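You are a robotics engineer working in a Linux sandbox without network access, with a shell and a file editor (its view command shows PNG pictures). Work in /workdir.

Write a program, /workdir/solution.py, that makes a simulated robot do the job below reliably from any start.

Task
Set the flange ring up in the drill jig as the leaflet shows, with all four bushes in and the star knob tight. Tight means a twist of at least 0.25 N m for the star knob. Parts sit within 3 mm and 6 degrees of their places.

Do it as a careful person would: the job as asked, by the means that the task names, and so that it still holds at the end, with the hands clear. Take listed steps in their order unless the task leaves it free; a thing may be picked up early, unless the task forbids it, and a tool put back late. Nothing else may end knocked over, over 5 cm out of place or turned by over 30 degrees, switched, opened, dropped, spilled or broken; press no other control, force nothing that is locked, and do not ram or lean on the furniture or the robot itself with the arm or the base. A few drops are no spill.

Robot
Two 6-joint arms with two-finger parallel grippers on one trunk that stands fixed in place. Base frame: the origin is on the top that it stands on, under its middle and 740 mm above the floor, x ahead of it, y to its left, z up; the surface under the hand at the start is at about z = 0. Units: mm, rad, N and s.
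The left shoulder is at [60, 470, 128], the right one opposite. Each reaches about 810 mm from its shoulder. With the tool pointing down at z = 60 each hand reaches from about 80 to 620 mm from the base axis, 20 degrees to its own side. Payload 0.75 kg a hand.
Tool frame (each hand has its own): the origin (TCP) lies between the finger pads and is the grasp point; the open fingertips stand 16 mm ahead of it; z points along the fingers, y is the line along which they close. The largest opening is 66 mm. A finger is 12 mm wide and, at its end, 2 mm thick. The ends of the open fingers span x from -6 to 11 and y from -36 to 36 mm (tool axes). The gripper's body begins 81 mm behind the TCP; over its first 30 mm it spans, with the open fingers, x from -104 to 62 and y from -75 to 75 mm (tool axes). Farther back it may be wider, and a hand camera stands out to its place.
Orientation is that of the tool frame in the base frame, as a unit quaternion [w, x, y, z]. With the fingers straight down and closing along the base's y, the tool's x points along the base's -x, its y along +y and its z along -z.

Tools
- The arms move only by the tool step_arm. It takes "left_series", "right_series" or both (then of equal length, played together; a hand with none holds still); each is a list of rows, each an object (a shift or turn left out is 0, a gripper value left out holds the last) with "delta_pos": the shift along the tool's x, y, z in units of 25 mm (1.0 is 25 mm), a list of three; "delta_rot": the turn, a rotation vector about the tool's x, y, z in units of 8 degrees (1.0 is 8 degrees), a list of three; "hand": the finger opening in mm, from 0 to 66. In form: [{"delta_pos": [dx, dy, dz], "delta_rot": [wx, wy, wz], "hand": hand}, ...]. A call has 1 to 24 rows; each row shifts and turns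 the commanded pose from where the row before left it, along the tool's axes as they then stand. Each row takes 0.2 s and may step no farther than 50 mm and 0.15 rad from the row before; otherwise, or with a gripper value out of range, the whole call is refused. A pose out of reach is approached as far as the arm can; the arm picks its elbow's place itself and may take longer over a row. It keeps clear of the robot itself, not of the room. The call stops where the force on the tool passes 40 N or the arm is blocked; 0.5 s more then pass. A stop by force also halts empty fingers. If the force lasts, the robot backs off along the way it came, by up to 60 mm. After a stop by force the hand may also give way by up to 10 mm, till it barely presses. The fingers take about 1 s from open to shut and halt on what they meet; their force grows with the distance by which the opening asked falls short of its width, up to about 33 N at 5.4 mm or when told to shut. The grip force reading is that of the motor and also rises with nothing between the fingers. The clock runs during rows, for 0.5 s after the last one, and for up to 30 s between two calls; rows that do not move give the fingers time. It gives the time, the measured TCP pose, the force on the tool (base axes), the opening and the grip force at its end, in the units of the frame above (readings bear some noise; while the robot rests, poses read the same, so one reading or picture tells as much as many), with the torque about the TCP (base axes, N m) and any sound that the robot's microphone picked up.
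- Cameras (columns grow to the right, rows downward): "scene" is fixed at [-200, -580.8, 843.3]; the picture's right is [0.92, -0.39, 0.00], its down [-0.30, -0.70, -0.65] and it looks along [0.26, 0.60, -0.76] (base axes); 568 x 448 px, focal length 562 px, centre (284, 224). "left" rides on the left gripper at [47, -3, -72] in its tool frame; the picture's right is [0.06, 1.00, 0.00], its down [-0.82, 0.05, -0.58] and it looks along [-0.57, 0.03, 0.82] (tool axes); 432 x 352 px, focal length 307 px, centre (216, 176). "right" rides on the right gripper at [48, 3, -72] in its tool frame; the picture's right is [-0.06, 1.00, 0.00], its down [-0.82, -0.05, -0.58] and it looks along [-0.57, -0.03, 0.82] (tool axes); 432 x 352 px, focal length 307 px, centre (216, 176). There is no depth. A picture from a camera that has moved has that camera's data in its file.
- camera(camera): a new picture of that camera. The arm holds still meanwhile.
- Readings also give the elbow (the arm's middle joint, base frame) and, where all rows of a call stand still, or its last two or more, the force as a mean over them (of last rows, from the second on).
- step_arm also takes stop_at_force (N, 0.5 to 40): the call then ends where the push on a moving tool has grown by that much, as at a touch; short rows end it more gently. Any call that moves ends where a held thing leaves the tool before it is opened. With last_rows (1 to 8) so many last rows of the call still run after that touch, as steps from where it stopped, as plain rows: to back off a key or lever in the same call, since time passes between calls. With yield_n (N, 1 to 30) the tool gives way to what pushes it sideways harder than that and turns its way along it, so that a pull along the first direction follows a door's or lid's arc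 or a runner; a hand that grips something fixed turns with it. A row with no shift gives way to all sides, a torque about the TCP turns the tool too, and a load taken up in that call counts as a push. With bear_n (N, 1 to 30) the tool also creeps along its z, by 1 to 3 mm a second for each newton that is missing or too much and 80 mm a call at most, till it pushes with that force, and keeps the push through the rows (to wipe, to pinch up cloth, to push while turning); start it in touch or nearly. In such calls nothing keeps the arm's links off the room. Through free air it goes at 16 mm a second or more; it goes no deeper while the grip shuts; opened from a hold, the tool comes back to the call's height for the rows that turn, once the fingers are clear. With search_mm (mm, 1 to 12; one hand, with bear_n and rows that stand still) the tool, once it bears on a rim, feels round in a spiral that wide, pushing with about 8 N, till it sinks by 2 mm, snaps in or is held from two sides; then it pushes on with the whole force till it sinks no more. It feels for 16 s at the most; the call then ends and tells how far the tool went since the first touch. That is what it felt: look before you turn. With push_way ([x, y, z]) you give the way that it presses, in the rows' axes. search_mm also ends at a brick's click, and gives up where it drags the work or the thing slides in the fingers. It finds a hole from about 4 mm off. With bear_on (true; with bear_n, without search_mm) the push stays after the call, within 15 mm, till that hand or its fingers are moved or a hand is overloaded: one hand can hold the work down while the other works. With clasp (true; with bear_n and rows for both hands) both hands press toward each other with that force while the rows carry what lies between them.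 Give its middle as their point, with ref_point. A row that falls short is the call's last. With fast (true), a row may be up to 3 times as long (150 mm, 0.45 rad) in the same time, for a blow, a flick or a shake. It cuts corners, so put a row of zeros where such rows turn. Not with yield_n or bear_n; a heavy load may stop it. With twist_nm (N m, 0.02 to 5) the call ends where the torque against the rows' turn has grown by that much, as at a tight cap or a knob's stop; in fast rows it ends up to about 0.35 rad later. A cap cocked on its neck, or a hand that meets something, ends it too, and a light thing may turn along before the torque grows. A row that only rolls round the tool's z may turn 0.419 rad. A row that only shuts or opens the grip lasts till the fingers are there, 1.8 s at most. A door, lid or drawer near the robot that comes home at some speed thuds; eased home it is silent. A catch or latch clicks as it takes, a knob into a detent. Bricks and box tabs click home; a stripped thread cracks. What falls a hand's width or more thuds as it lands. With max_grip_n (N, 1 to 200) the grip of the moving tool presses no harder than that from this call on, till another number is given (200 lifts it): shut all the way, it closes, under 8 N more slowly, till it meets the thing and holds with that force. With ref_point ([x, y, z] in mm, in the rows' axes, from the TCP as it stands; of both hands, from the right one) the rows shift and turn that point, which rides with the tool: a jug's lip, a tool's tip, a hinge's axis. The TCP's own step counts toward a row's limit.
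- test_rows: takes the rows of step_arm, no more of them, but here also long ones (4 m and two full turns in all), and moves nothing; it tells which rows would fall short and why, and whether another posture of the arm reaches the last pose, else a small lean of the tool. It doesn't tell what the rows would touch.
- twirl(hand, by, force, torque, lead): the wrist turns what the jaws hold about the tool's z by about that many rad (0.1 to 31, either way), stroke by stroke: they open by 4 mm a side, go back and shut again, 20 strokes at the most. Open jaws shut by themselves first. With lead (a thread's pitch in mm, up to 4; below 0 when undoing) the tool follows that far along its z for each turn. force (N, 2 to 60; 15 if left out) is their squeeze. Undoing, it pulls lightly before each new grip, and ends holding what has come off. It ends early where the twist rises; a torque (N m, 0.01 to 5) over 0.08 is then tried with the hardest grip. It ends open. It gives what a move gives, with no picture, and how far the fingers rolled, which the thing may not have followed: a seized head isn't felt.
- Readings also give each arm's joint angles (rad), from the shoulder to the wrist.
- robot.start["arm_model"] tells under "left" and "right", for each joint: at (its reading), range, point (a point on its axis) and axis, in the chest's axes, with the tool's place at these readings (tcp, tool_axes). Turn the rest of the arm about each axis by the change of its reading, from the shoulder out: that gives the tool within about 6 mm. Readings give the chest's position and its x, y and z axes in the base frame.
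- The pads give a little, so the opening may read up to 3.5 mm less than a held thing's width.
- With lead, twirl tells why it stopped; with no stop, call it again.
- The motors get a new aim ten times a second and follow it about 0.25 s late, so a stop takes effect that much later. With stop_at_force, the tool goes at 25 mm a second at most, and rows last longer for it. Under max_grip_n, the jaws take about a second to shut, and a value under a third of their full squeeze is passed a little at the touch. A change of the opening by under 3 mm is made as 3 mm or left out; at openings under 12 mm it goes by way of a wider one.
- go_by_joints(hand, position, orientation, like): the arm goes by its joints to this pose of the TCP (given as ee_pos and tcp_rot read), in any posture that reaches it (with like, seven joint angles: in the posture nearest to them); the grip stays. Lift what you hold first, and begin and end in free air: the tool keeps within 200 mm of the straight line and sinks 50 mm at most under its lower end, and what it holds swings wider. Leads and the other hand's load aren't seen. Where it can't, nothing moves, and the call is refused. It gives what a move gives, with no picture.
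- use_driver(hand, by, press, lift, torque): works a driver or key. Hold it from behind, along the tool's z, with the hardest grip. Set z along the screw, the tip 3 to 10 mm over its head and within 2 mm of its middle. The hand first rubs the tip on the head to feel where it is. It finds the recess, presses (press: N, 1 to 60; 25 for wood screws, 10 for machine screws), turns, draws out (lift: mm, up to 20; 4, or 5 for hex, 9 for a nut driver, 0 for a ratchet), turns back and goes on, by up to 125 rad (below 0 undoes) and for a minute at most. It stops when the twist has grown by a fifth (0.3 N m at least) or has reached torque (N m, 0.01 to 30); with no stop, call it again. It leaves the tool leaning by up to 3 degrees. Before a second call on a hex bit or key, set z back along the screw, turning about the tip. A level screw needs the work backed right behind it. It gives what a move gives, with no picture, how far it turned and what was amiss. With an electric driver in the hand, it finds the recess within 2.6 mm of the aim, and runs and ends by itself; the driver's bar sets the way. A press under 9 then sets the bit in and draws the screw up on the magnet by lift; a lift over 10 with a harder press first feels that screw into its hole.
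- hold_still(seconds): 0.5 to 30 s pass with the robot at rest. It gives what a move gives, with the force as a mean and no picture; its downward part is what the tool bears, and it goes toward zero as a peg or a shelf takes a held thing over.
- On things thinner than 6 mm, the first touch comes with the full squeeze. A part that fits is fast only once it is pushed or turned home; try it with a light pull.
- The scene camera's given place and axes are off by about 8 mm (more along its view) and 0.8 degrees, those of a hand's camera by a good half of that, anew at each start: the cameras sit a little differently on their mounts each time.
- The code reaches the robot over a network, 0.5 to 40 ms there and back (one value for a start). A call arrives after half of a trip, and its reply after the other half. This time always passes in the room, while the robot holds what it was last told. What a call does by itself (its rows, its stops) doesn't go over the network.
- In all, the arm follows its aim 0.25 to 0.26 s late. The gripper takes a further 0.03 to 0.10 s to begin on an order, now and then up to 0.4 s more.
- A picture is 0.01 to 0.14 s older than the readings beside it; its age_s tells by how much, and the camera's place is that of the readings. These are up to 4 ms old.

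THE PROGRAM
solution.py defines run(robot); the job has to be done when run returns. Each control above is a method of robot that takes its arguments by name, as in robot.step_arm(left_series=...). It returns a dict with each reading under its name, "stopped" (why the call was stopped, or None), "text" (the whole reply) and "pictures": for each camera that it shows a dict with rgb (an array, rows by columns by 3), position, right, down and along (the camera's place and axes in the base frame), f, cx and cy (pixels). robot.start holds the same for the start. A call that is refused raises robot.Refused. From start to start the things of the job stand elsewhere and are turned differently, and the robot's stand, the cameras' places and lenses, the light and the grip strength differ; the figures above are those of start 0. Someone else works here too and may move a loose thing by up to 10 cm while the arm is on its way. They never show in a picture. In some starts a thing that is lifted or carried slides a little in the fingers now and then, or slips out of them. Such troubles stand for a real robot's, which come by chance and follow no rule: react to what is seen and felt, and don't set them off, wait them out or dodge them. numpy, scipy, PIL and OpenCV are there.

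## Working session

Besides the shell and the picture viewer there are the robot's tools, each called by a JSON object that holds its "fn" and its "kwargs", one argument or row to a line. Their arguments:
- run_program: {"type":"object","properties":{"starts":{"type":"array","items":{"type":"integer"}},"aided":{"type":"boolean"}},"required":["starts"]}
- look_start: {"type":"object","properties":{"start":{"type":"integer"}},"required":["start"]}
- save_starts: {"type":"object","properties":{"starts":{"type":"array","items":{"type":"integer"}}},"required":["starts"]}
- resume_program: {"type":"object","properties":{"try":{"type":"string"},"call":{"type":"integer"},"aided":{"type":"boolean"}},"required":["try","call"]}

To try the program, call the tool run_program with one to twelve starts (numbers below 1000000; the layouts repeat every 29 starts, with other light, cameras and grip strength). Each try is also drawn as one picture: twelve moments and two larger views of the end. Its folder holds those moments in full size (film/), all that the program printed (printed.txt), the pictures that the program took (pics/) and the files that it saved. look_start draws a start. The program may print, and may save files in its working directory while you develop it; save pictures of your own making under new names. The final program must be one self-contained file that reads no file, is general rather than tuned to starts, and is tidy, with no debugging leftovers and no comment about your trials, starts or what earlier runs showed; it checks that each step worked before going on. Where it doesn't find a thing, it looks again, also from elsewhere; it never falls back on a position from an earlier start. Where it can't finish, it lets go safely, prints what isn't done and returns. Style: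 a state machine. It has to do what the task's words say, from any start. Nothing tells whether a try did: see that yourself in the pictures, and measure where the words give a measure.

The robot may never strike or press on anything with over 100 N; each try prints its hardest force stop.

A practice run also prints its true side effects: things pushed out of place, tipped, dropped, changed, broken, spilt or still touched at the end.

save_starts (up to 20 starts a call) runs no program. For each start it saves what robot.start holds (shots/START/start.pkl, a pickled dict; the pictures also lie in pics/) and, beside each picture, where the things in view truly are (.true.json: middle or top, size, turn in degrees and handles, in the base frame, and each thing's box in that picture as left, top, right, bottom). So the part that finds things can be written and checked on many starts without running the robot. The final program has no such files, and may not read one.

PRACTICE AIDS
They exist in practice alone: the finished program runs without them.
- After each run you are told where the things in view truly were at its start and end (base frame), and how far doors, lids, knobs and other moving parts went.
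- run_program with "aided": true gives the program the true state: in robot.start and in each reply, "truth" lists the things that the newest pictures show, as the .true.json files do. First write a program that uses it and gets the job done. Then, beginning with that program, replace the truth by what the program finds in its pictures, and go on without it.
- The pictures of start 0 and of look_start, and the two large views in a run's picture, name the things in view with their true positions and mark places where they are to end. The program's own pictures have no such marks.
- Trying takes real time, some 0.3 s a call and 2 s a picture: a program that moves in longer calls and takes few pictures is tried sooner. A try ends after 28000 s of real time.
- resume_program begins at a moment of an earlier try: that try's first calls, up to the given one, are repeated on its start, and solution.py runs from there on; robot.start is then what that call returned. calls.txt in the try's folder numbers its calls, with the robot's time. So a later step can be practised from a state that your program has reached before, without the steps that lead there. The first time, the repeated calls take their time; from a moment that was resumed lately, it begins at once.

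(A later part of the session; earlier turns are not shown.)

```bash
cd /workdir && cat src/2_vision.py src/3_belief.py
```

```text
# ---------------------------------------------------------------- pictures

def soft_step(value, middle, width):
    return np.clip((value - middle) / width + 0.5, 0, 1)


class View:
    """One picture, with what is needed to read edges and colours from it."""

    def __init__(self, picture, rig, gap):
        self.rgb = np.asarray(picture["rgb"], np.float32)
        self.focal = picture["f"]
        self.centre = np.array([picture["cx"], picture["cy"]]) - 0.5
        self.rig, self.gap = rig, gap
        self.camera = rig.camera(rig.errors)
        self.usable = np.zeros(self.rgb.shape[:2], np.uint8)
        self.usable[3:-3, 3:-3] = 1

    def project(self, points):
        """Pixels of points given in the camera's frame."""
        return points[..., :2] / np.maximum(points[..., 2:], 5) * self.focal + self.centre

    def index(self, pixels):
        rows, columns = self.usable.shape
        return (np.clip(np.rint(pixels[..., 1]), 0, rows - 1).astype(int),
                np.clip(np.rint(pixels[..., 0]), 0, columns - 1).astype(int))

    def shows(self, points):
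        return self.usable[self.index(self.project(points))] > 0

    def mask_fingers(self, grip_in_camera):
        for side in (-1, 1):
            corners = finger_corners(self.gap, side)
            corners = np.r_[corners, corners[[-1, 0]] + (0, 80 * side, 0)]
            pixels = self.project(transform(grip_in_camera, corners))
            pixels[0] += 2 * (pixels[0] - pixels[1])
            pixels[-1, 1] = pixels[0, 1]
            outline = [np.rint(pixels).astype(np.int32)]
            cv2.fillPoly(self.usable, outline, 0)
            cv2.polylines(self.usable, outline, True, 0, 7)

    @cached_property
    def tint(self):
        """Log of red to green, of blue to green and of brightness, less those of the bench."""
        logs = np.log(cv2.GaussianBlur(self.rgb, (0, 0), 0.7) + 8)
        tint = np.dstack([logs[..., 0] - logs[..., 1], logs[..., 2] - logs[..., 1], logs.mean(2)])
        lit = tint[(tint[..., 2] > 3.7) & (tint[..., 1] < 0.25) & (self.usable > 0)]
        if len(lit) > 500:
            greenest = np.median(lit[lit[:, 0] < np.percentile(lit[:, 0], 6) + 0.12], axis=0)
            if self.rig.bench_tint is None or greenest[0] < self.rig.bench_tint[0] + 0.08:
                self.rig.bench_tint = greenest
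        return tint if self.rig.bench_tint is None else tint - self.rig.bench_tint

    def likeness(self, material, index):
        """How well the pixels' colours suit a material, from 0 to 1."""
        if material == "finger":
            return soft_step(self.rgb[index].mean(-1), 55, -40)
        red, blue, light = np.moveaxis(self.tint[index], -1, 0)
        if material == "bench":
            return soft_step(red, 0.14, -0.08) * soft_step(abs(blue), 0.17, -0.08)
        if material == "red":
            return soft_step(red + blue, 0.65, 0.3)
        if material == "brass":
            return soft_step(blue, -0.22, -0.16) * soft_step(red + blue, 0.6, -0.3)
        if material == "dark":
            return soft_step(light, -0.2, -0.5)
        grey = soft_step(red, 0.15, 0.08) * soft_step(red, 0.6, -0.15) * soft_step(blue, -0.27, 0.1)
        if material == "wood":
            return grey * soft_step(light, 0, 0.3) * np.maximum(soft_step(blue, -0.03, -0.06),
                                                                soft_step(light, 0.5, 0.2))
        if material == "black":
            return grey * soft_step(light, -0.1, -0.4)
        if material == "iron":
            return grey * soft_step(blue, 0.02, 0.05) * soft_step(light, -0.7, 0.3)
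        return grey * soft_step(blue, -0.06, 0.06) * soft_step(light, -0.45, 0.3)

    def colour_scores(self, shape, poses, unseen=0.4):
        """For each pose in the camera's frame, how well each colour patch is met."""
        scores = []
        for material, points in shape.patches:
            seen = np.einsum("kij,nj->kni", poses[:, :3, :3], points) + poses[:, None, :3, 3]
            index = self.index(self.project(seen))
            scores.append(np.where(self.usable[index], self.likeness(material, index), unseen).mean(1))
        return np.array(scores).T

    @cached_property
    def edge_maps(self):
        """For eight directions, whether an edge with that normal lies close to a pixel."""
        smooth = cv2.GaussianBlur(self.rgb, (0, 0), 1.0)
        across, down = cv2.Sobel(smooth, -1, 1, 0) / 8, cv2.Sobel(smooth, -1, 0, 1) / 8
        cosine, sine = (across ** 2 - down ** 2).sum(2), 2 * (across * down).sum(2)
        power = np.hypot(cosine, sine) + 1e-6
        strength = soft_step(np.sqrt(power) / (1.5 + 0.02 * smooth.mean(2)), 1.3, 1.6)
        maps = []
        for angle in np.arange(8) * np.pi / 4:
            aligned = soft_step((cosine * np.cos(angle) + sine * np.sin(angle)) / power, 0.7, 0.4)
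            near = cv2.GaussianBlur(cv2.dilate(strength * aligned, np.ones((3, 3))), (0, 0), 1.0)
            maps.append(np.where(self.usable, near, 0.3))
        return np.array(maps, np.float32)

    def trace(self, pixels, normals, reach):
        """Edges along each normal: their offsets in pixels and strengths from 0 to 1."""
        offsets = np.arange(-reach - 2, reach + 2.25, 0.5)
        profile = 0
        for shift in (-1, 0, 1):
            beside = pixels + shift * normals[:, ::-1] * (1, -1)
            grid = (beside[:, None] + offsets[:, None] * normals[:, None]).astype(np.float32)
            profile = profile + cv2.remap(self.rgb, grid, None, cv2.INTER_CUBIC,
                                          borderMode=cv2.BORDER_REPLICATE) / 3
        slope = 2 * np.linalg.norm(gaussian_filter1d(profile, 1.2, axis=1, order=1), axis=2)
        before, middle, after = slope[:, 3:-5], slope[:, 4:-4], slope[:, 5:-3]
        bend = np.minimum(before - 2 * middle + after, -1e-6)
        places = offsets[4:-4] + 0.5 * np.clip(0.5 * (before - after) / bend, -1, 1)
        contrast = np.maximum(middle / (1.5 + 0.02 * profile[:, 4:-4].mean(2)) - 0.5, 0)
        is_peak = (middle >= before) & (middle > after)
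        standing_out = middle / (cv2.dilate(middle, np.ones((1, 13))) + 1e-6)
        return places, is_peak * contrast / (contrast + 1) * soft_step(standing_out, 0.3, 0.4)


def stated_camera_pose(picture):
    axes = np.c_[picture["right"], picture["down"], picture["along"]]
    return make_pose(picture["position"], Rotation.from_matrix(axes).as_matrix())


class Match:
    """Fit of a shape's edges to a picture, from a guessed pose in the camera's frame."""

    EDGE_NOISE = 0.7      # pixels, for each 4 pixels of edge

    def __init__(self, view, shape, guess, covariance, blockers):
        self.view, self.shape, self.guess, self.blockers = view, shape, guess, blockers
        self.root = np.linalg.cholesky(covariance + np.diag(spread(0.02, 0.02, 0.01, 0.01) ** 2))
        self.shift = np.zeros(6)      # twist from the guess, in standard deviations
        self.information, self.pull = np.zeros((6, 6)), np.zeros(6)
        self.support = self.share = self.quality = 0.0
        if self.sample():
            self.search_picture()
        for reach in (7, 4, 2):
            if not self.sample():
                self.support = self.quality = 0.0
                break
            self.refine(reach)
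        self.colours = view.colour_scores(shape, self.pose[None], unseen=0.6)[0]

    @property
    def pose(self):
        return self.guess @ from_twist(self.root @ self.shift)

    @property
    def convincing(self):
        return self.support > 0.55 and self.share > 0.15 and self.colours[0] > 1.1 - self.support

    def sample(self):
        """Pick the edge points in sight; note how they move with the pose."""
        pose, view = self.pose, self.view
        eye = inverse(pose)[:3, 3]
        edges = self.shape.edges_from(eye)
        edges = edges[~self.shape.hides(edges[:, :3], eye, -0.4)]
        sure_count = edges[:, 6].sum()
        edges = edges[view.shows(transform(pose, edges[:, :3]))]
        for shape, other in self.blockers:
            back = inverse(other)
            edges = edges[~shape.hides(transform(back @ pose, edges[:, :3]), back[:3, 3], 0.8)]
        self.share = edges[:, 6].sum() / max(sure_count, 1)
        if edges[:, 6].sum() < 10:
            return False
        points = transform(pose, edges[:, :3])
        self.pixels = view.project(points)
        steps = view.project(transform(pose, edges[:, :3] + edges[:, 3:6])) - self.pixels
        lengths = np.linalg.norm(steps, axis=1) + 1e-9
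        self.normals = steps[:, ::-1] * (1, -1) / lengths[:, None]
        self.weights, self.sure = np.minimum(lengths / 4, 1), edges[:, 6]
        moves = [np.broadcast_to(axis, points.shape) for axis in np.eye(3)]
        moves += [np.cross(axis, edges[:, :3]) for axis in np.eye(3)]
        moves = np.einsum("ij,knj->nik", pose[:3, :3], np.array(moves))
        depth = points[:, 2, None, None]
        self.flow = view.focal / depth * (moves[:, :2] - points[:, :2, None] / depth * moves[:, 2:])
        self.slopes = np.einsum("ni,nik->nk", self.normals, self.flow)
        return True

    def trial_shifts(self, step, reach, most):
        """Grid of pose changes, `step` pixels apart, along the directions that show most."""
        scaled = self.slopes @ self.root * np.sqrt(2 * self.weights / self.weights.sum())[:, None]
        _, gains, directions = np.linalg.svd(scaled, full_matrices=False)
        spans = np.minimum(3 * gains, reach)
        while np.prod(2 * (spans // step) + 1) > most:
            step *= 1.1
        axes = [np.arange(-(span // step), span // step + 1) * step / max(gain, 1e-6)
                for span, gain in zip(spans, gains)]
        return np.stack(np.meshgrid(*axes), -1).reshape(-1, 6) @ directions, step

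    def search_picture(self):
        """Where the guess may be many pixels off, try out poses from coarse to fine."""
        reach = 150
        while reach > 4:
            shifts, step = self.trial_shifts(3, reach, 9000)
            if len(shifts) < 20:
                return
            some = slice(None, None, len(self.pixels) // 110 + 1)
            twists = (shifts @ self.root.T).astype(np.float32)
            pixels = self.pixels[some] + np.einsum("nik,hk->hni", self.flow[some], twists, optimize=True)
            facing = np.rint(np.arctan2(*self.normals[some].T[::-1]) * 8 / np.pi).astype(int) % 8
            weights = self.weights[some] * (0.5 + self.sure[some])
            scores = self.view.edge_maps[(facing, *self.view.index(pixels))] @ weights / weights.sum()
            scores -= 0.008 * ((self.shift + shifts) ** 2).sum(1)
            best = np.argsort(-scores)[:150]
            pose = self.pose
            poses = np.array([pose @ from_twist(twist) for twist in twists[best]])
            colours = self.view.colour_scores(self.shape, poses).mean(1)
            self.shift = self.shift + shifts[best[np.argmax(scores[best] + 0.5 * colours)]]
            reach = 1.5 * step if step > 3.5 and self.sample() else 0

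    def refine(self, reach):
        places, strengths = self.view.trace(self.pixels, self.normals, reach)
        slopes, rows = self.slopes @ self.root, np.arange(len(places))
        change = np.zeros(6)
        if reach > 2:
            grid = np.arange(-reach, reach + 0.1, 0.25)
            rewards = (strengths[..., None] * np.exp(-(places[..., None] - grid) ** 2 / (0.3 * reach))).max(1)
            shifts, _ = self.trial_shifts(reach / 6, reach * 0.6, 3000)
            cells = np.clip(np.rint((shifts @ slopes.T + reach) * 4), 0, len(grid) - 1).astype(int)
            scores = rewards[rows, cells] @ self.weights / self.weights.sum()
            change = shifts[np.argmax(scores - 0.004 * ((self.shift + shifts) ** 2).sum(1))]
        for width in (1.5, 1.0, 0.7, 0.6):
            misses = places - (slopes @ change)[:, None]
            fitness = strengths / (1 + (misses / (1.5 * width)) ** 2) ** 2
            nearest = fitness.argmax(1)
            weights = self.weights * fitness[rows, nearest] / self.EDGE_NOISE ** 2
            found = places[rows, nearest]
            change = np.linalg.solve(slopes.T * weights @ slopes + np.eye(6),
                                     slopes.T @ (weights * found) - self.shift)
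        self.shift = self.shift + change
        misses = found - slopes @ change
        self.information = self.slopes.T * weights @ self.slopes
        self.pull = self.slopes.T @ (weights * misses)
        met = (abs(misses) < 1.2) & (strengths[rows, nearest] > 0.25)
        self.support = np.average(met, weights=self.weights * self.sure)
        self.quality = np.average(fitness[rows, nearest], weights=self.weights * (0.5 + self.sure))


def candidates(view, camera, shape, count=3):
    """Level poses on the bench at which the picture has the shape's colours."""
    step = np.clip(shape.radius / 7, 3, 8)
    grid = np.mgrid[WORK_X[0]:WORK_X[1]:step, WORK_Y[0]:WORK_Y[1]:step, 0:1].reshape(3, -1).T
    to_camera = inverse(camera)
    material, points = shape.patches[0]
    probes = ring_points(np.hypot(*points[:, :2].T).min(), points[0, 2], 6)
    index = view.index(view.project(transform(to_camera, grid[:, None] + probes)))
    grid = grid[(view.likeness(material, index) * view.usable[index]).mean(1) > 0.3]
    if not len(grid):
        return []
    yaws = np.arange(0, shape.period, 9 * DEG) if shape.period > 2 else [0.0]
    scores = []
    for yaw in yaws:
        poses = np.tile(to_camera @ level_pose(yaw=yaw), (len(grid), 1, 1))
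        poses[:, :3, 3] = transform(to_camera, grid)
        colours = view.colour_scores(shape, poses)
        scores.append(colours.prod(1) ** (1 / colours.shape[1]))
    scores, found = np.array(scores), []
    while len(found) < count and scores.max() > 0.5:
        turn, place = np.unravel_index(scores.argmax(), scores.shape)
        found.append(level_pose(*grid[place], yaws[turn]))
        scores[:, np.linalg.norm(grid - grid[place], axis=1) < 20] = 0
    return found


# ---------------------------------------------------------------- arm geometry

WORK_X, WORK_Y = (-130, 450), (-520, 520)      # the part of the bench that the hands can serve
UPPER_ARM, UPPER_ARM_LEAN = np.hypot(300, 59.55), np.arctan2(59.55, 300)
FOREARM, HAND_LENGTH = 300.0, 199.7
LONGEST_REACH = UPPER_ARM + FOREARM - 8
FINGERTIPS = make_pose((2.8, 0, 17))           # the grip frame, in the tool frame
POINTING_DOWN = make_pose(rotation=np.diag([-1.0, 1, -1]))


def tool_pose(shoulder, joints):
    waist = rot_z(joints[0])
    elbow = shoulder + waist @ rot_y(joints[1] + UPPER_ARM_LEAN)[:, 2] * UPPER_ARM
    forearm = waist @ rot_y(joints[1] + joints[2] - np.pi / 2)
    hand = forearm @ rot_x(joints[3]) @ rot_y(joints[4]) @ rot_x(joints[5])
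    return make_pose(elbow + forearm[:, 0] * FOREARM + hand[:, 0] * HAND_LENGTH, hand @ rot_y(np.pi / 2))


def joint_angles(shoulder, tool):
    """Joints for a tool pose; one that is too far off is drawn in at the same height."""
    wrist = tool[:3, 3] - tool[:3, 2] * HAND_LENGTH - shoulder
    out = min(np.hypot(*wrist[:2]), np.sqrt(max(LONGEST_REACH ** 2 - wrist[2] ** 2, 1)))
    span = np.clip(np.hypot(out, wrist[2]), 50, LONGEST_REACH)
    waist = np.arctan2(wrist[1], wrist[0])
    lift = np.arctan2(out, wrist[2]) - np.arccos((UPPER_ARM ** 2 + span ** 2 - FOREARM ** 2) / (2 * UPPER_ARM * span))
    bend = np.arccos((span ** 2 - UPPER_ARM ** 2 - FOREARM ** 2) / (2 * UPPER_ARM * FOREARM))
    hand = (rot_z(waist) @ rot_y(lift + bend - np.pi / 2)).T @ tool[:3, :3] @ rot_y(-np.pi / 2)
    return np.array([waist, lift - UPPER_ARM_LEAN, bend + UPPER_ARM_LEAN, np.arctan2(hand[1, 0], -hand[2, 0]),
                     np.arccos(np.clip(hand[0, 0], -1, 1)), np.arctan2(hand[0, 1], hand[0, 2])])


def read_tool(reply, side):
    w, x, y, z = reply[side + "_tcp_rot"]
    return make_pose(reply[side + "_ee_pos"], Rotation.from_quat([x, y, z, w]).as_matrix())


# ---------------------------------------------------------------- what is known

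class HandRig:
    """An arm with its camera, and the errors that lie between its readings and the truth."""

    MOUNT, JOINTS, FOOT, SAG, LOCAL = slice(0, 6), slice(6, 12), slice(12, 18), slice(18, 20), slice(20, 26)
    prior = np.r_[spread(4, 5, 0.35, 0.35), np.array([1.3, 0.8, 0.8, 3.5, 1.5, 2.5]) * DEG,
                  spread(3, 3, 0.5, 0.1), 0.4 * DEG, 0.6 * DEG, spread(0.5, 0.5, 0.12, 0.12)]

    def __init__(self, side, start):
        self.name = side
        self.errors = np.zeros(len(self.prior))
        self.bench_tint = None
        self.shoulder = np.add(start["arm_model"][side]["point"][1], np.round(start["chest position"]))
        tool = read_tool(start, side)
        self.joints = joint_angles(self.shoulder, tool)
        self.stated_mount = inverse(tool) @ stated_camera_pose(start["pictures"][side])

    def correct(self, change):
        self.errors = self.errors + change

    def grip(self, errors, joints=None):
        """True pose of the fingertips for the joints' readings."""
        joints = self.joints if joints is None else joints
        forearm_out = np.sin(joints[1] + joints[2])
        true = joints + errors[self.JOINTS]
        true[1:3] += errors[self.SAG] * (2 * np.sin(joints[1] + UPPER_ARM_LEAN) + forearm_out - 1.5, forearm_out)
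        foot = make_pose(self.shoulder) @ from_twist(errors[self.FOOT])
        return foot @ tool_pose(np.zeros(3), true) @ FINGERTIPS @ from_twist(errors[self.LOCAL])

    def mount(self, errors):
        """True pose of the camera in the grip frame."""
        return inverse(FINGERTIPS) @ self.stated_mount @ from_twist(errors[self.MOUNT])

    def camera(self, errors):
        return self.grip(errors) @ self.mount(errors)

    def joints_for(self, grip):
        """The readings at which the fingertips truly have this pose."""
        tool = grip @ inverse(FINGERTIPS)
        for _ in range(4):
            joints = joint_angles(self.shoulder, tool)
            tool = grip @ inverse(self.grip(self.errors, joints)) @ tool_pose(self.shoulder, joints)
        return joint_angles(self.shoulder, tool)


class Body:
    """A thing in the room. Its pose is given in its parent: a body, a hand, or None for the bench."""

    prior = np.zeros(6)

    def __init__(self, name, shape):
        self.name, self.shape = name, shape
        self.parent = self.local = None

    def correct(self, change):
        if self.local is not None:
            self.local = self.local @ from_twist(change)

    @property
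    def known(self):
        return self.local is not None and (not isinstance(self.parent, Body) or self.parent.known)

    @property
    def pose(self):
        if isinstance(self.parent, HandRig):
            return self.parent.grip(self.parent.errors) @ self.local
        return self.local if self.parent is None else self.parent.pose @ self.local


def pose_slopes(function, errors):
    """A pose that depends on the errors, and its twist for a change of each of them."""
    pose = function(errors)
    changes = inverse(pose) @ np.array([function(errors + step) for step in np.eye(len(errors)) * 1e-6]) / 1e-6
    return pose, changes[:, [0, 1, 2, 2, 0, 1], [3, 3, 3, 1, 2, 0]].T


class Belief:
    """Kalman filter over the rigs' errors and the bodies' poses."""

    def __init__(self, rigs, bodies):
        self.bodies = bodies
        members = [*rigs, *bodies]
        ends = np.cumsum([len(member.prior) for member in members])
        self.span = {member: slice(end - len(member.prior), end) for member, end in zip(members, ends)}
        self.covariance = np.diag(np.concatenate([member.prior for member in members]) ** 2)

    def fade(self, span, keep, deviations):
        self.covariance[span] *= keep
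        self.covariance[:, span] *= keep
        self.covariance[span, span] += np.diag(deviations ** 2)

    def place(self, body, parent, local, deviations):
        body.parent, body.local = parent, local
        self.fade(self.span[body], 0, deviations)

    def loosen(self, body, deviations):
        self.fade(self.span[body], 1, deviations)

    def move_arm(self, rig, joints, jolt=0.0):
        """Take new readings; the error that is peculiar to a posture fades with the way gone."""
        way = np.abs(joints - rig.joints) @ (400, 400, 400, 200, 200, 30) + jolt
        keep = np.exp(-way / 200)
        rig.joints = joints
        rig.errors[rig.LOCAL] *= keep
        end = self.span[rig].stop
        self.fade(slice(end - 6, end), keep, rig.prior[rig.LOCAL] * np.sqrt(1 - keep ** 2))

    def in_camera(self, rig, body):
        """The body's pose in the camera's frame, and its twist for a change of the state."""
        slopes = np.zeros((6, len(self.covariance)))
        pose, link = np.eye(4), body
        while isinstance(link, Body):
            if link in self.span:
                slopes[:, self.span[link]] = adjoint(inverse(pose))
            pose, link = link.local @ pose, link.parent
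        if link is not None and link is not rig:
            pose = link.grip(link.errors) @ pose
        camera, camera_slopes = pose_slopes(rig.mount if link is rig else rig.camera, rig.errors)
        pose = inverse(camera) @ pose
        slopes[:, self.span[rig]] = -adjoint(inverse(pose)) @ camera_slopes
        return pose, slopes

    def match(self, view, body, slack=None):
        """Fit a body to a picture; `slack` is added to what is believed about its place."""
        pose, slopes = self.in_camera(view.rig, body)
        covariance = slopes @ self.covariance @ slopes.T
        if slack is not None:
            covariance = covariance + np.diag(slack ** 2)
        to_camera = inverse(view.rig.camera(view.rig.errors))
        blockers = [(other.shape, to_camera @ other.pose) for other in self.bodies
                    if other.known and other is not body
                    and np.linalg.norm(other.pose[:2, 3] - body.pose[:2, 3]) < 200]
        return Match(view, body.shape, pose, covariance, blockers)

    def absorb(self, body, match):
        """Correct everything by one fit."""
        total = np.zeros(len(self.covariance))
        for _ in range(3):
            pose, slopes = self.in_camera(match.view.rig, body)
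            linked = self.covariance @ slopes.T
            gain = linked @ np.linalg.inv(np.eye(6) + match.information @ slopes @ linked)
            miss = to_twist(inverse(pose) @ match.pose) + slopes @ total
            change = gain @ (match.information @ miss + match.pull) - total
            total += change
            for member, span in self.span.items():
                member.correct(change[span])
        self.covariance -= gain @ match.information @ linked.T
        self.covariance = (self.covariance + self.covariance.T) / 2

    def track(self, view, body, slack=None):
        """Correct by a body that shows where it is believed to be, or has shifted within the slack."""
        match = self.match(view, body)
        shifted = match if slack is None else self.match(view, body, slack)
        if shifted.convincing and shifted.quality > match.quality * match.convincing + 0.04:
            self.loosen(body, slack)
            match = shifted
        if match.convincing:
            self.absorb(body, match)
        return match.convincing

    def is_taken(self, point, body):
        """Whether a point lies in another body."""
        return any(other.shape.distance(transform(inverse(other.pose), [point]))[0] < 0
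                   for other in self.bodies if other.known and other is not body and other.parent is not body)

    def detect(self, view, body):
        """Seek a body anywhere on the bench in this picture; tell whether it was found."""
        shape, before = body.shape, (body.parent, body.local, self.covariance.copy())
        deviations = spread(4, 0.05, 0.05, 8 if shape.period else 0)
        turns = {2 * np.pi: (0, np.pi), 2 * np.pi / 5: (0, 24 * DEG, 48 * DEG)}.get(shape.period, (0,))
        middle = make_pose(shape.patches[0][1].mean(0) * (1, 1, 0))
        fits = []
        for pose, turn in itertools.product(candidates(view, view.rig.camera(view.rig.errors), shape), turns):
            self.place(body, None, pose @ middle @ level_pose(yaw=turn) @ inverse(middle), deviations)
            guess, slopes = self.in_camera(view.rig, body)
            doubt = np.sqrt(np.diag(slopes @ self.covariance @ slopes.T))
            doubt[[0, 1, 5]] = deviations[[0, 1, 5]] + np.r_[doubt[2], doubt[2], 0] * 0.5
            match = Match(view, shape, guess, np.diag(doubt ** 2), [])
            colours = view.colour_scores(shape, match.pose[None], unseen=0.3)
            if match.support > 0.7 and match.share > 0.55 and colours.min() > 0.35:
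                fits.append((match.support + match.colours.mean(), body.local, match))
        if not fits:
            body.parent, body.local, self.covariance = before
            return False
        _, pose, match = max(fits, key=lambda fit: fit[0])
        self.place(body, None, pose, spread(60, 0.05, 0.05, 30 if shape.period else 0))
        self.absorb(body, match)
        return True
```

```bash
cd /workdir && cat src/4_arm.py
```

```text
# ---------------------------------------------------------------- moving

OPEN = 66.0
UNFIT = 100.0                 # the awkwardness from which a hand pose won't do
WRIST_HEIGHT = HAND_LENGTH + FINGERTIPS[2, 3]
FREE_STRIP = (-90, 350)       # beyond these x the leaflet's stand may rise from the bench
PEDESTALS = [(0, 0, 30, 1000), (0, 0, 45, 90), (60, 470, 62, 170), (60, -470, 62, 170),
             (60, 470, 102, 12), (60, -470, 102, 12)]      # x, y, radius, top


class Stopped(Exception):
    """A move ended before its last row."""


def hand_pose(x, y, z, yaw):
    return level_pose(x, y, z, yaw) @ POINTING_DOWN


@cache
def hand_points(gap):
    """Points on the hand's outside, in the grip frame."""
    def sheet(x_range, y_range, height, spacing):
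        xs, ys = (np.linspace(low, high, int((high - low) / spacing) + 2) for low, high in (x_range, y_range))
        return [(x, side * y, -height) for x in xs for y in ys for side in (-1, 1)]

    points = sheet((-30, 30), (45, 75), 98, 15) + sheet((-75, 60), (7, 35), 98, 15)
    points += sheet((-110, -85), (8, 25), 104, 15) + sheet((-130, -110), (8, 25), 135, 25)
    for height in (0, 5, 11, 18, 26, 36, 48, 62, 80):
        points += sheet((-4.8 - 0.36 * height, 4.8 + 0.21 * height),
                        (gap / 2 + 0.1 * height, gap / 2 + 2.7 + 0.41 * height), height, 10)
    for height in (150, 185, 220, 250):
        points += sheet((-35, 35), (12, 35), height, 40)
    return np.array(points)


def room_clearance(points):
    """How far points stay from the robot's own trunk and pedestals."""
    return min(np.maximum(np.hypot(points[:, 0] - x, points[:, 1] - y) - radius, points[:, 2] - top).min()
               for x, y, radius, top in PEDESTALS)


def eased(count):
    """Shares of a way that is gone in so many rows, starting and ending gently."""
    return (1 - np.cos(np.arange(1, count + 1) * np.pi / count)) / 2


def straight(start, end, step):
    """Poses along a straight way, at most `step` apart."""
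    twist = to_twist(inverse(start) @ end)
    count = np.ceil(np.pi / 2 * max(np.linalg.norm(twist[:3]) / step, np.linalg.norm(twist[3:]) / 0.13, 1))
    return [start @ from_twist(share * twist) for share in eased(int(count))]


class Arm:
    """Takes the fingertips to true poses, leading each soft joint by its sag and friction."""

    LEVERS = np.array([450, 450, 400, 200, 200, 60])      # rough travel of the fingertips per radian

    def __init__(self, robot, rig, belief):
        self.robot, self.rig, self.belief, self.side = robot, rig, belief, rig.name
        self.reply = robot.start
        self.aim = read_tool(robot.start, self.side)       # the commanded tool pose
        self.aim_is_sure = False
        self.ways = np.zeros(6)                            # which way each joint was led last
        self.more_sag, self.more_friction = np.zeros(6), np.zeros(6)

    @property
    def grip(self):
        return self.rig.grip(self.rig.errors)

    @property
    def gap(self):
        return self.reply[self.side + "_finger_gap"]

    def roll_for(self, grip):
        """Heading of a hand pose, counted from the line that leads out from the shoulder."""
        out = grip[:2, 3] - self.rig.shoulder[:2]
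        return wrap(yaw_of(grip) - np.arctan2(out[1], out[0]))

    def awkwardness(self, grip, gap, obstacles):
        """A cost for putting the hand there, among shapes with their poses."""
        joints = self.rig.joints_for(grip)
        reached = self.rig.grip(self.rig.errors, joints)
        wrist = transform(grip, (0, 0, -WRIST_HEIGHT))
        if (joints[2] > 3 or abs(joints[3]) > 1.5 or not 0.35 < joints[4] < 2.1
                or abs(joints[5]) > 2.85 or abs(self.roll_for(grip)) > 2.75
                or np.hypot(*np.linspace(self.rig.shoulder, wrist, 20)[:, :2].T).min() < 70):
            return 10 * UNFIT
        points = transform(grip, hand_points(gap))
        doubt = -0.05 * hand_points(gap)[:, 2]
        sight = transform(grip, np.linspace((15, 0, -30), (50, 0, -95), 8))
        beyond = abs(points[:, 0] - np.clip(points[:, 0], *FREE_STRIP))
        gaps, blind = [room_clearance(points), (points[:, 2] - doubt).min()], 0
        for shape, pose in obstacles:
            if np.linalg.norm((pose - grip)[:2, 3]) < shape.radius + 80 + 200 * abs(grip[:2, 2]).sum():
                gaps.append((shape.distance(transform(inverse(pose), points)) - doubt).min())
                blind += max(18 - shape.distance(transform(inverse(pose), sight)).min(), 0)
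        lacking = max(-min(gaps), np.linalg.norm((reached - grip)[:3, 3]) - 1)
        if lacking > 0:
            return UNFIT + lacking
        return (12 * np.exp(-np.array(gaps) / 4).sum() + 0.4 * blind + abs(joints[5]) + abs(joints[3])
                + 0.3 * max((beyond - 0.4 * points[:, 2]).max(), 0) + 6 * tilt_of(grip @ POINTING_DOWN))

    def lag(self, joints, ways):
        """How far the joints come to rest off their command after moving these ways."""
        reach = UPPER_ARM * np.sin(joints[1] + UPPER_ARM_LEAN) + FOREARM * np.sin(joints[1] + joints[2])
        sag = np.array([0, 0.0565 * reach - 3.7, 6, 0, 0, 0]) / 1000 + self.more_sag
        friction = np.array([3.5, 0.035 * reach + 3.4, 5, 3.5, 4.5, 4]) / 1000 + self.more_friction
        return sag - ways * friction

    def take_reply(self, reply):
        self.reply = reply
        self.belief.move_arm(self.rig, joint_angles(self.rig.shoulder, read_tool(reply, self.side)))

    def lose_aim(self):
        self.aim = tool_pose(self.rig.shoulder, self.rig.joints - self.lag(self.rig.joints, 0))
        self.aim_is_sure = False

    def regain_aim(self):
        """Rows count from the commanded pose, and only an absolute move tells what that is."""
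        x, y, z, w = Rotation.from_matrix(self.aim[:3, :3]).as_quat()
        self.take_reply(self.robot.go_by_joints(
            hand=self.side, position=self.aim[:3, 3].tolist(), orientation=[w, x, y, z],
            like=list(self.reply[self.side + "_joint angles"])))
        self.aim_is_sure = True

    def play(self, aims, opening=None, **options):
        """Command these tool poses one after the other."""
        rows = []
        for aim in aims:
            twist = to_twist(inverse(self.aim) @ aim)
            pieces = int(max(np.linalg.norm(twist[:3]) / 49, np.linalg.norm(twist[3:]) / 0.147)) + 1
            for left in range(pieces, 0, -1):
                twist = to_twist(inverse(self.aim) @ aim) / left
                self.aim = self.aim @ from_twist(twist)
                rows.append({"delta_pos": (twist[:3] / 25).tolist(), "delta_rot": (twist[3:] / (8 * DEG)).tolist()})
        if opening is not None:
            rows[max(len(rows) - 6, 0)]["hand"] = float(opening)
        for first in range(0, len(rows), 24):
            self.take_reply(self.robot.step_arm(**{self.side + "_series": rows[first:first + 24]}, **options))
            if self.reply["stopped"] or "out of reach" in self.reply["text"]:
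                self.lose_aim()
                raise Stopped(self.reply["stopped"] or "a pose was out of reach")

    def follow(self, grips, opening=None, free=True, **options):
        """Go through these poses; in free air, learn from where the joints end."""
        before, aims = self.rig.joints, []
        self.ways = np.zeros(6)
        for grip in grips:
            joints = self.rig.joints_for(grip)
            self.ways = np.clip(self.ways + (joints - before) * self.LEVERS / 0.3, -1, 1)
            aims.append(tool_pose(self.rig.shoulder, joints - self.lag(joints, self.ways)))
            before = joints
        self.play(aims + aims[-1:], opening, **options)
        if free:
            surprise = np.clip(self.rig.joints - before, -0.012, 0.012) * (abs(self.ways) > 0.9)
            self.more_sag += 0.45 * surprise
            self.more_friction = np.clip(self.more_friction - 0.25 * self.ways * surprise, -0.003, 0.008)

    def slide_to(self, grip, step=15, **options):
        self.follow(straight(self.grip, grip, step), **options)

    def trim(self, goal, tolerance=0.35):
        """Take out a small sideways miss with the wrist, which moves more finely than the arm."""
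        for _ in range(3):
            grip = self.grip
            miss = np.r_[goal[:2, 3] - grip[:2, 3], 0]
            if np.linalg.norm(miss) < tolerance:
                return
            wrist = make_pose(transform(grip, (0, 0, -WRIST_HEIGHT)))
            swing = np.cross(grip[:3, 2], miss) / WRIST_HEIGHT
            self.slide_to(wrist @ from_twist(np.r_[0, 0, 0, swing]) @ inverse(wrist) @ grip)

    def arc(self, start, end, step):
        """Poses on a way round the front of the trunk."""
        ends = np.array([(np.hypot(*pose[:2, 3]), np.arctan2(pose[1, 3], pose[0, 3]), pose[2, 3], self.roll_for(pose))
                         for pose in (start, end)])
        room = min(15, *(room_clearance(transform(pose, hand_points(OPEN))) for pose in (start, end))) - 2
        out, around, up, roll = ends[1] - ends[0]
        length = np.linalg.norm([out, around * ends[:, 0].mean(), up])
        poses = []
        for share in eased(int(np.ceil(np.pi / 2 * max(length / step, abs(roll) / 0.14, 1)))):
            radius, bearing, z, roll = ends[0] + share * (ends[1] - ends[0])
            for radius in radius + np.arange(0, 150, 3):
                x, y = radius * np.cos(bearing), radius * np.sin(bearing)
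                pose = hand_pose(x, y, z, roll + np.arctan2(y - self.rig.shoulder[1], x - self.rig.shoulder[0]))
                if room_clearance(transform(pose, hand_points(OPEN))) >= room:
                    break
            poses.append(pose)
        return poses

    def travel(self, goal, height, opening=None, step=45):
        """Go up to the height, across with the hand pointing down, and down to the goal."""
        start, end = (raised(pose, max(height - pose[2, 3], 0)) for pose in (self.grip, goal))
        if not self.aim_is_sure:
            self.slide_to(start, free=False)
            self.regain_aim()
        first, last = (hand_pose(*pose[:3, 3], yaw_of(pose)) for pose in (start, end))
        self.follow(straight(self.grip, start, 30) + straight(start, first, 30) + self.arc(first, last, step)
                    + straight(last, end, 30) + straight(end, goal, 25), opening)

    def set_fingers(self, opening, **options):
        self.play([self.aim] * 3, opening, **options)

    def look(self):
        picture = self.robot.camera(camera=self.side)["pictures"][self.side]
        view = View(picture, self.rig, self.gap)
        view.mask_fingers(inverse(self.rig.mount(self.rig.errors)))
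        return view
```

```bash
cd /workdir && cat src/5_job.py
```

```text
# ---------------------------------------------------------------- the job

@dataclass
class Grasp:
    """How a part is held."""
    width: float              # between the shut fingers
    pinch: float              # height in the part at which the fingers press
    depth: float              # how far the fingertips go past that
    offset: float = 0.0       # of the fingertips from the part's axis
    let_go: float = 0.0       # height over the seat at which the fingers run out of room

    @property
    def opening(self):
        return self.width + 17

    @property
    def loosened(self):
        return self.width + (6 if self.offset else 10)

    def pose(self, turn, lean, side):
        """The grip frame in the part's frame."""
        return (level_pose(z=self.pinch, yaw=turn) @ make_pose((0, side * self.offset, 0), rot_y(lean))
                @ POINTING_DOWN @ level_pose(z=self.depth))


@dataclass
class Step:
    """One part of the leaflet and where it goes."""
    part: Body
    grasp: Grasp
    carrier: Body
    seat: np.ndarray          # in the carrier's frame
    entry: float              # height over the seat at which the part meets its guide
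    done: bool = False
    tries: int = 0

    @property
    def goal(self):
        return self.carrier.pose @ self.seat

    @property
    def keyed(self):
        return self.part.shape.period > np.pi


TRAVEL_HEIGHT = STUD_TOP + 30
LOOKOUTS = [(170, 170, 200, -95), (330, 250, 220, -175), (-30, 250, 220, 0), (250, 330, 230, -120),
            (60, 120, 220, 40), (300, 150, 220, 160), (170, 60, 220, -90)]
JIG_VIEWS = [(40, 70, 150, -125), (-30, 80, 140, -50)]
PARKING = (270, 400, 200, -20)
TURNS = np.arange(0, 360, 10) * DEG
THREAD_PITCH, KNOB_TORQUE = 1.5, 0.5
MOST_TRIES = 10


class Job:
    """The state machine: each state is a method that returns the next one."""

    def __init__(self, robot):
        self.robot = robot
        self.jig, plate = Body("jig base", jig_shape()), Body("bush plate", plate_shape())
        boss, ring = Body("centring boss", boss_shape()), Body("flange ring", flange_shape())
        collar, self.knob = Body("thrust collar", collar_shape()), Body("star knob", knob_shape())
        buttons = [Body(f"rest button {number}", button_shape()) for number in (1, 2, 3)]
        bushes = [Body(f"drill bush {number}", bush_shape()) for number in (1, 2, 3, 4)]
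        self.stands = {Body("bush stand", stand_shape(4)): bushes, Body("button stand", stand_shape(3)): buttons}
        self.loose = [self.jig, plate, ring, self.knob, collar, *self.stands, boss]
        self.steps = [
            *(Step(button, Grasp(16, 6, 3.5), self.jig, level_pose(x, y, JIG_TOP), 10)
              for button, (x, y) in zip(buttons, BUTTON_HOLES)),
            Step(boss, Grasp(24, 39, 8), self.jig, level_pose(z=JIG_TOP), 78),
            Step(ring, Grasp(22, 11, 4, offset=40, let_go=8), self.jig, level_pose(z=28), 14),
            Step(plate, Grasp(35, 20, 5), self.jig, level_pose(z=44), 22),
            *(Step(bush, Grasp(18, 7, 4), plate, level_pose(x, y, PLATE_TOP), 11)
              for bush, (x, y) in zip(bushes, BUSH_HOLES)),
            Step(collar, Grasp(36, 6.5, 3.5), self.jig, level_pose(z=72), 22),
            Step(self.knob, Grasp(47, 19, 6, let_go=7), self.jig, level_pose(z=84), 10),
        ]
        rigs = [HandRig(side, robot.start) for side in ("left", "right")]
        self.belief = Belief(rigs, [*self.loose, *buttons, *bushes])
        for stand, pegs in self.stands.items():
            for peg, x in zip(pegs, stand_slots(len(pegs))):
                self.belief.place(peg, stand, level_pose(x, 0, STAND_TOP), spread(0.6, 0.1, 0.3, 0))
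        self.arms = [Arm(robot, rig, self.belief) for rig in rigs]
        self.arm = None
        self.step = self.steps[0]
        self.hold = None              # the planned grip frame, in the part's frame
        self.turn = 0.0               # of the part about its axis, from the seat's own heading

    def run(self):
        state = self.survey
        while state:
            try:
                state = state()
            except (Stopped, self.robot.Refused):
                state = self.retry(self.recover) if state != self.give_up else None

    # ------------------------------------------------------------ helpers

    @property
    def part(self):
        return self.step.part

    @property
    def holding(self):
        return self.part.parent is self.arm.rig and abs(self.arm.gap - self.step.grasp.width + 1) < 4

    def retry(self, state):
        self.step.tries += 1
        return state if self.step.tries <= MOST_TRIES else self.give_up

    def mirrored(self, x, y, z, yaw_deg):
        """A pose given for the left hand, for the hand in use."""
        sign = np.sign(self.arm.rig.shoulder[1])
        return hand_pose(x, sign * y, z, sign * yaw_deg * DEG)

    def use(self, arm):
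        if self.arm not in (None, arm):
            self.arm.travel(self.mirrored(*PARKING), TRAVEL_HEIGHT + 20)
        self.arm = arm

    def look(self):
        """Take a picture and correct the arm's errors by what it shows of the jig."""
        view = self.arm.look()
        for body in [self.jig] + [step.part for step in self.steps if step.done]:
            if body.known:
                self.belief.track(view, body, spread(3, 0, 0, 2) if body is self.jig else None)
        view.camera = view.rig.camera(view.rig.errors)
        return view

    def look_at_held(self):
        slack = np.r_[2.5, 2.5, 2.5, np.array([6, 6, 5 * bool(self.part.shape.period)]) * DEG]
        self.belief.loosen(self.part, slack / 12)
        return self.belief.track(self.look(), self.part, slack)

    def obstacles(self, pose):
        """The shapes in the room with their poses, if the part had this pose."""
        return [(body.shape, pose if body is self.part else body.pose) for body in self.belief.bodies if body.known]

    def grip_for(self, height):
        """The hand's pose with the held part at this height over its seat."""
        return raised(self.step.goal, height) @ level_pose(yaw=self.turn) @ inverse(self.part.local)

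    # ------------------------------------------------------------ states

    def survey(self):
        for arm in self.arms:
            fingers = Body("fingers", fingers_shape(arm.gap))
            fingers.parent, fingers.local = arm.rig, np.eye(4)
            self.belief.track(View(self.robot.start["pictures"][arm.side], arm.rig, arm.gap), fingers)
        inner, outer = sorted(self.arms, key=lambda arm: abs(arm.grip[1, 3]))
        self.use(outer)
        for arm in (inner, outer):
            self.use(arm)
            calibrated = False
            for lookout in LOOKOUTS[:3]:
                arm.travel(self.mirrored(*lookout), TRAVEL_HEIGHT)
                view = self.look()
                for body in self.loose:
                    if not body.known:
                        self.belief.detect(view, body)
                if self.jig.known and not calibrated:
                    calibrated = True
                    for offset in JIG_VIEWS:
                        arm.travel(level_pose(*self.jig.pose[:2, 3]) @ self.mirrored(*offset), TRAVEL_HEIGHT)
                        self.look()
        return self.choose

    def choose(self):
        waiting = [step for step in self.steps if not step.done]
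        if not waiting:
            return self.finish
        self.step = waiting[0]
        return self.approach if self.part.known else self.search

    def search(self):
        body = self.part.parent if self.part.parent in self.stands else self.part
        body.parent = body.local = None
        for arm in sorted(self.arms, key=lambda arm: arm is not self.arm):
            self.use(arm)
            for lookout in LOOKOUTS:
                arm.travel(self.mirrored(*lookout), TRAVEL_HEIGHT, OPEN)
                if self.belief.detect(self.look(), body):
                    return self.approach
        return self.give_up

    def approach(self):
        step, part, grasp = self.step, self.part, self.step.grasp
        self.use(self.arms[int(part.pose[1, 3] < 0)])
        arm = self.arm

        def cost(hold):
            places = [(part.pose, grasp.opening)] + step.keyed * [(step.goal, grasp.loosened)]
            return sum(arm.awkwardness(pose @ hold, gap, self.obstacles(pose)) for pose, gap in places)

        self.hold = min((grasp.pose(turn, 0, side) for turn in TURNS for side in ((1, -1) if grasp.offset else (0,))), key=cost)
        if part is self.knob:
            self.hold = self.hold @ level_pose(FINGERTIPS[0, 3])
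        dbg('hold cost', cost(self.hold), 'yaw', yaw_of(part.pose @ self.hold) / DEG)
        base = part.parent or part
        slack = spread(12, 0, 0, 8 * bool(base.shape.period))
        arm.travel(raised(part.pose @ self.hold, part.shape.height + 45) @ level_pose(25), TRAVEL_HEIGHT, OPEN)
        self.belief.loosen(base, slack / 5)
        for last in (False, True):
            view = self.look()
            if not self.belief.track(view, base, slack) or not (base is part or self.belief.track(view, part)):
                return self.retry(self.search)
            if not last:
                arm.slide_to(raised(part.pose @ self.hold, part.shape.height - self.hold[2, 3] + 8), opening=grasp.opening)
        return self.pick

    def pick(self):
        arm, part, grasp = self.arm, self.part, self.step.grasp
        grip = part.pose @ self.hold
        arm.slide_to(grip, 8)
        arm.trim(grip, 0.9)
        arm.set_fingers(0)
        if abs(arm.gap - grasp.width + 1) > 3:
            arm.set_fingers(grasp.opening)
            return self.retry(self.approach)
        self.belief.place(part, arm.rig, inverse(arm.grip) @ part.pose, spread(1, 0.7, 1.5, 2 * bool(part.shape.period)))
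        arm.slide_to(raised(arm.grip, 40), 10)
        return self.carry

    def carry(self):
        arm, step = self.arm, self.step
        self.look_at_held()
        if not self.holding:
            return self.retry(self.recover)

        def cost(turn):
            pose = raised(step.goal, step.grasp.let_go) @ level_pose(yaw=turn)
            return arm.awkwardness(pose @ self.hold, step.grasp.loosened, self.obstacles(pose))

        self.turn = 0.0 if step.keyed else min(TURNS, key=cost)
        dbg('turn cost', cost(self.turn), 'yaw', yaw_of(self.grip_for(0)) / DEG)
        over_stud = STUD_TOP - step.goal[2, 3]
        height = step.entry + 20 if step.seat[:2, 3].any() else over_stud + 18
        arm.travel(self.grip_for(height), self.grip_for(over_stud + 25)[2, 3], step=30)
        return self.align

    def align(self):
        for above in (12, 4):
            self.look_at_held()
            self.arm.slide_to(self.grip_for(self.step.entry + above), 8)
        self.look_at_held()
        self.arm.trim(self.grip_for(self.step.entry + 4), 0.45)
        return self.insert if self.holding else self.retry(self.recover)

    def insert(self):
        arm, step = self.arm, self.step
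        end = step.grasp.let_go - 1.5
        for height, pace in ((max(step.entry - 7, end), 3), (end, 8)):
            grip = self.grip_for(height)
            arm.slide_to(make_pose(grip[:3, 3], arm.grip[:3, :3]), pace, free=False)
            if arm.grip[2, 3] - grip[2, 3] > 4.5:
                arm.slide_to(self.grip_for(step.entry + 12), 8)
                return self.retry(self.align)
            if height == end:
                break
        return self.tighten if self.part is self.knob else self.release

    def release(self):
        self.arm.set_fingers(self.step.grasp.loosened)
        return self.verify

    def tighten(self):
        arm = self.arm
        for _ in range(4):
            arm.take_reply(self.robot.twirl(hand=arm.side, by=20, force=15, torque=KNOB_TORQUE, lead=THREAD_PITCH))
            arm.lose_aim()
            if "torque asked for" in (arm.reply["stopped"] or ""):
                break
        return self.verify

    def verify(self):
        arm, step = self.arm, self.step
        self.belief.place(self.part, step.carrier, step.seat, spread(0.4, 0.3, 0.3, 0.4 if step.keyed else 20 * bool(self.part.shape.period)))
        arm.slide_to(raised(arm.grip, 45), 12)
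        seen = self.belief.track(self.look(), self.part, spread(2, 4, 4, 0))
        off = inverse(step.seat) @ self.part.local
        dbg('verify', seen, off[:3, 3], tilt_of(off) / DEG)
        step.done = True
        return self.choose

    def recover(self):
        if self.holding:
            return self.carry
        return self.seek_fallen if self.part.parent is self.arm.rig else self.choose

    def seek_fallen(self):
        return self.give_up

    def finish(self):
        self.use(None)

    def give_up(self):
        print("Not done:", ", ".join(step.part.name for step in self.steps if not step.done))


def run(robot):
    Job(robot).run()
```

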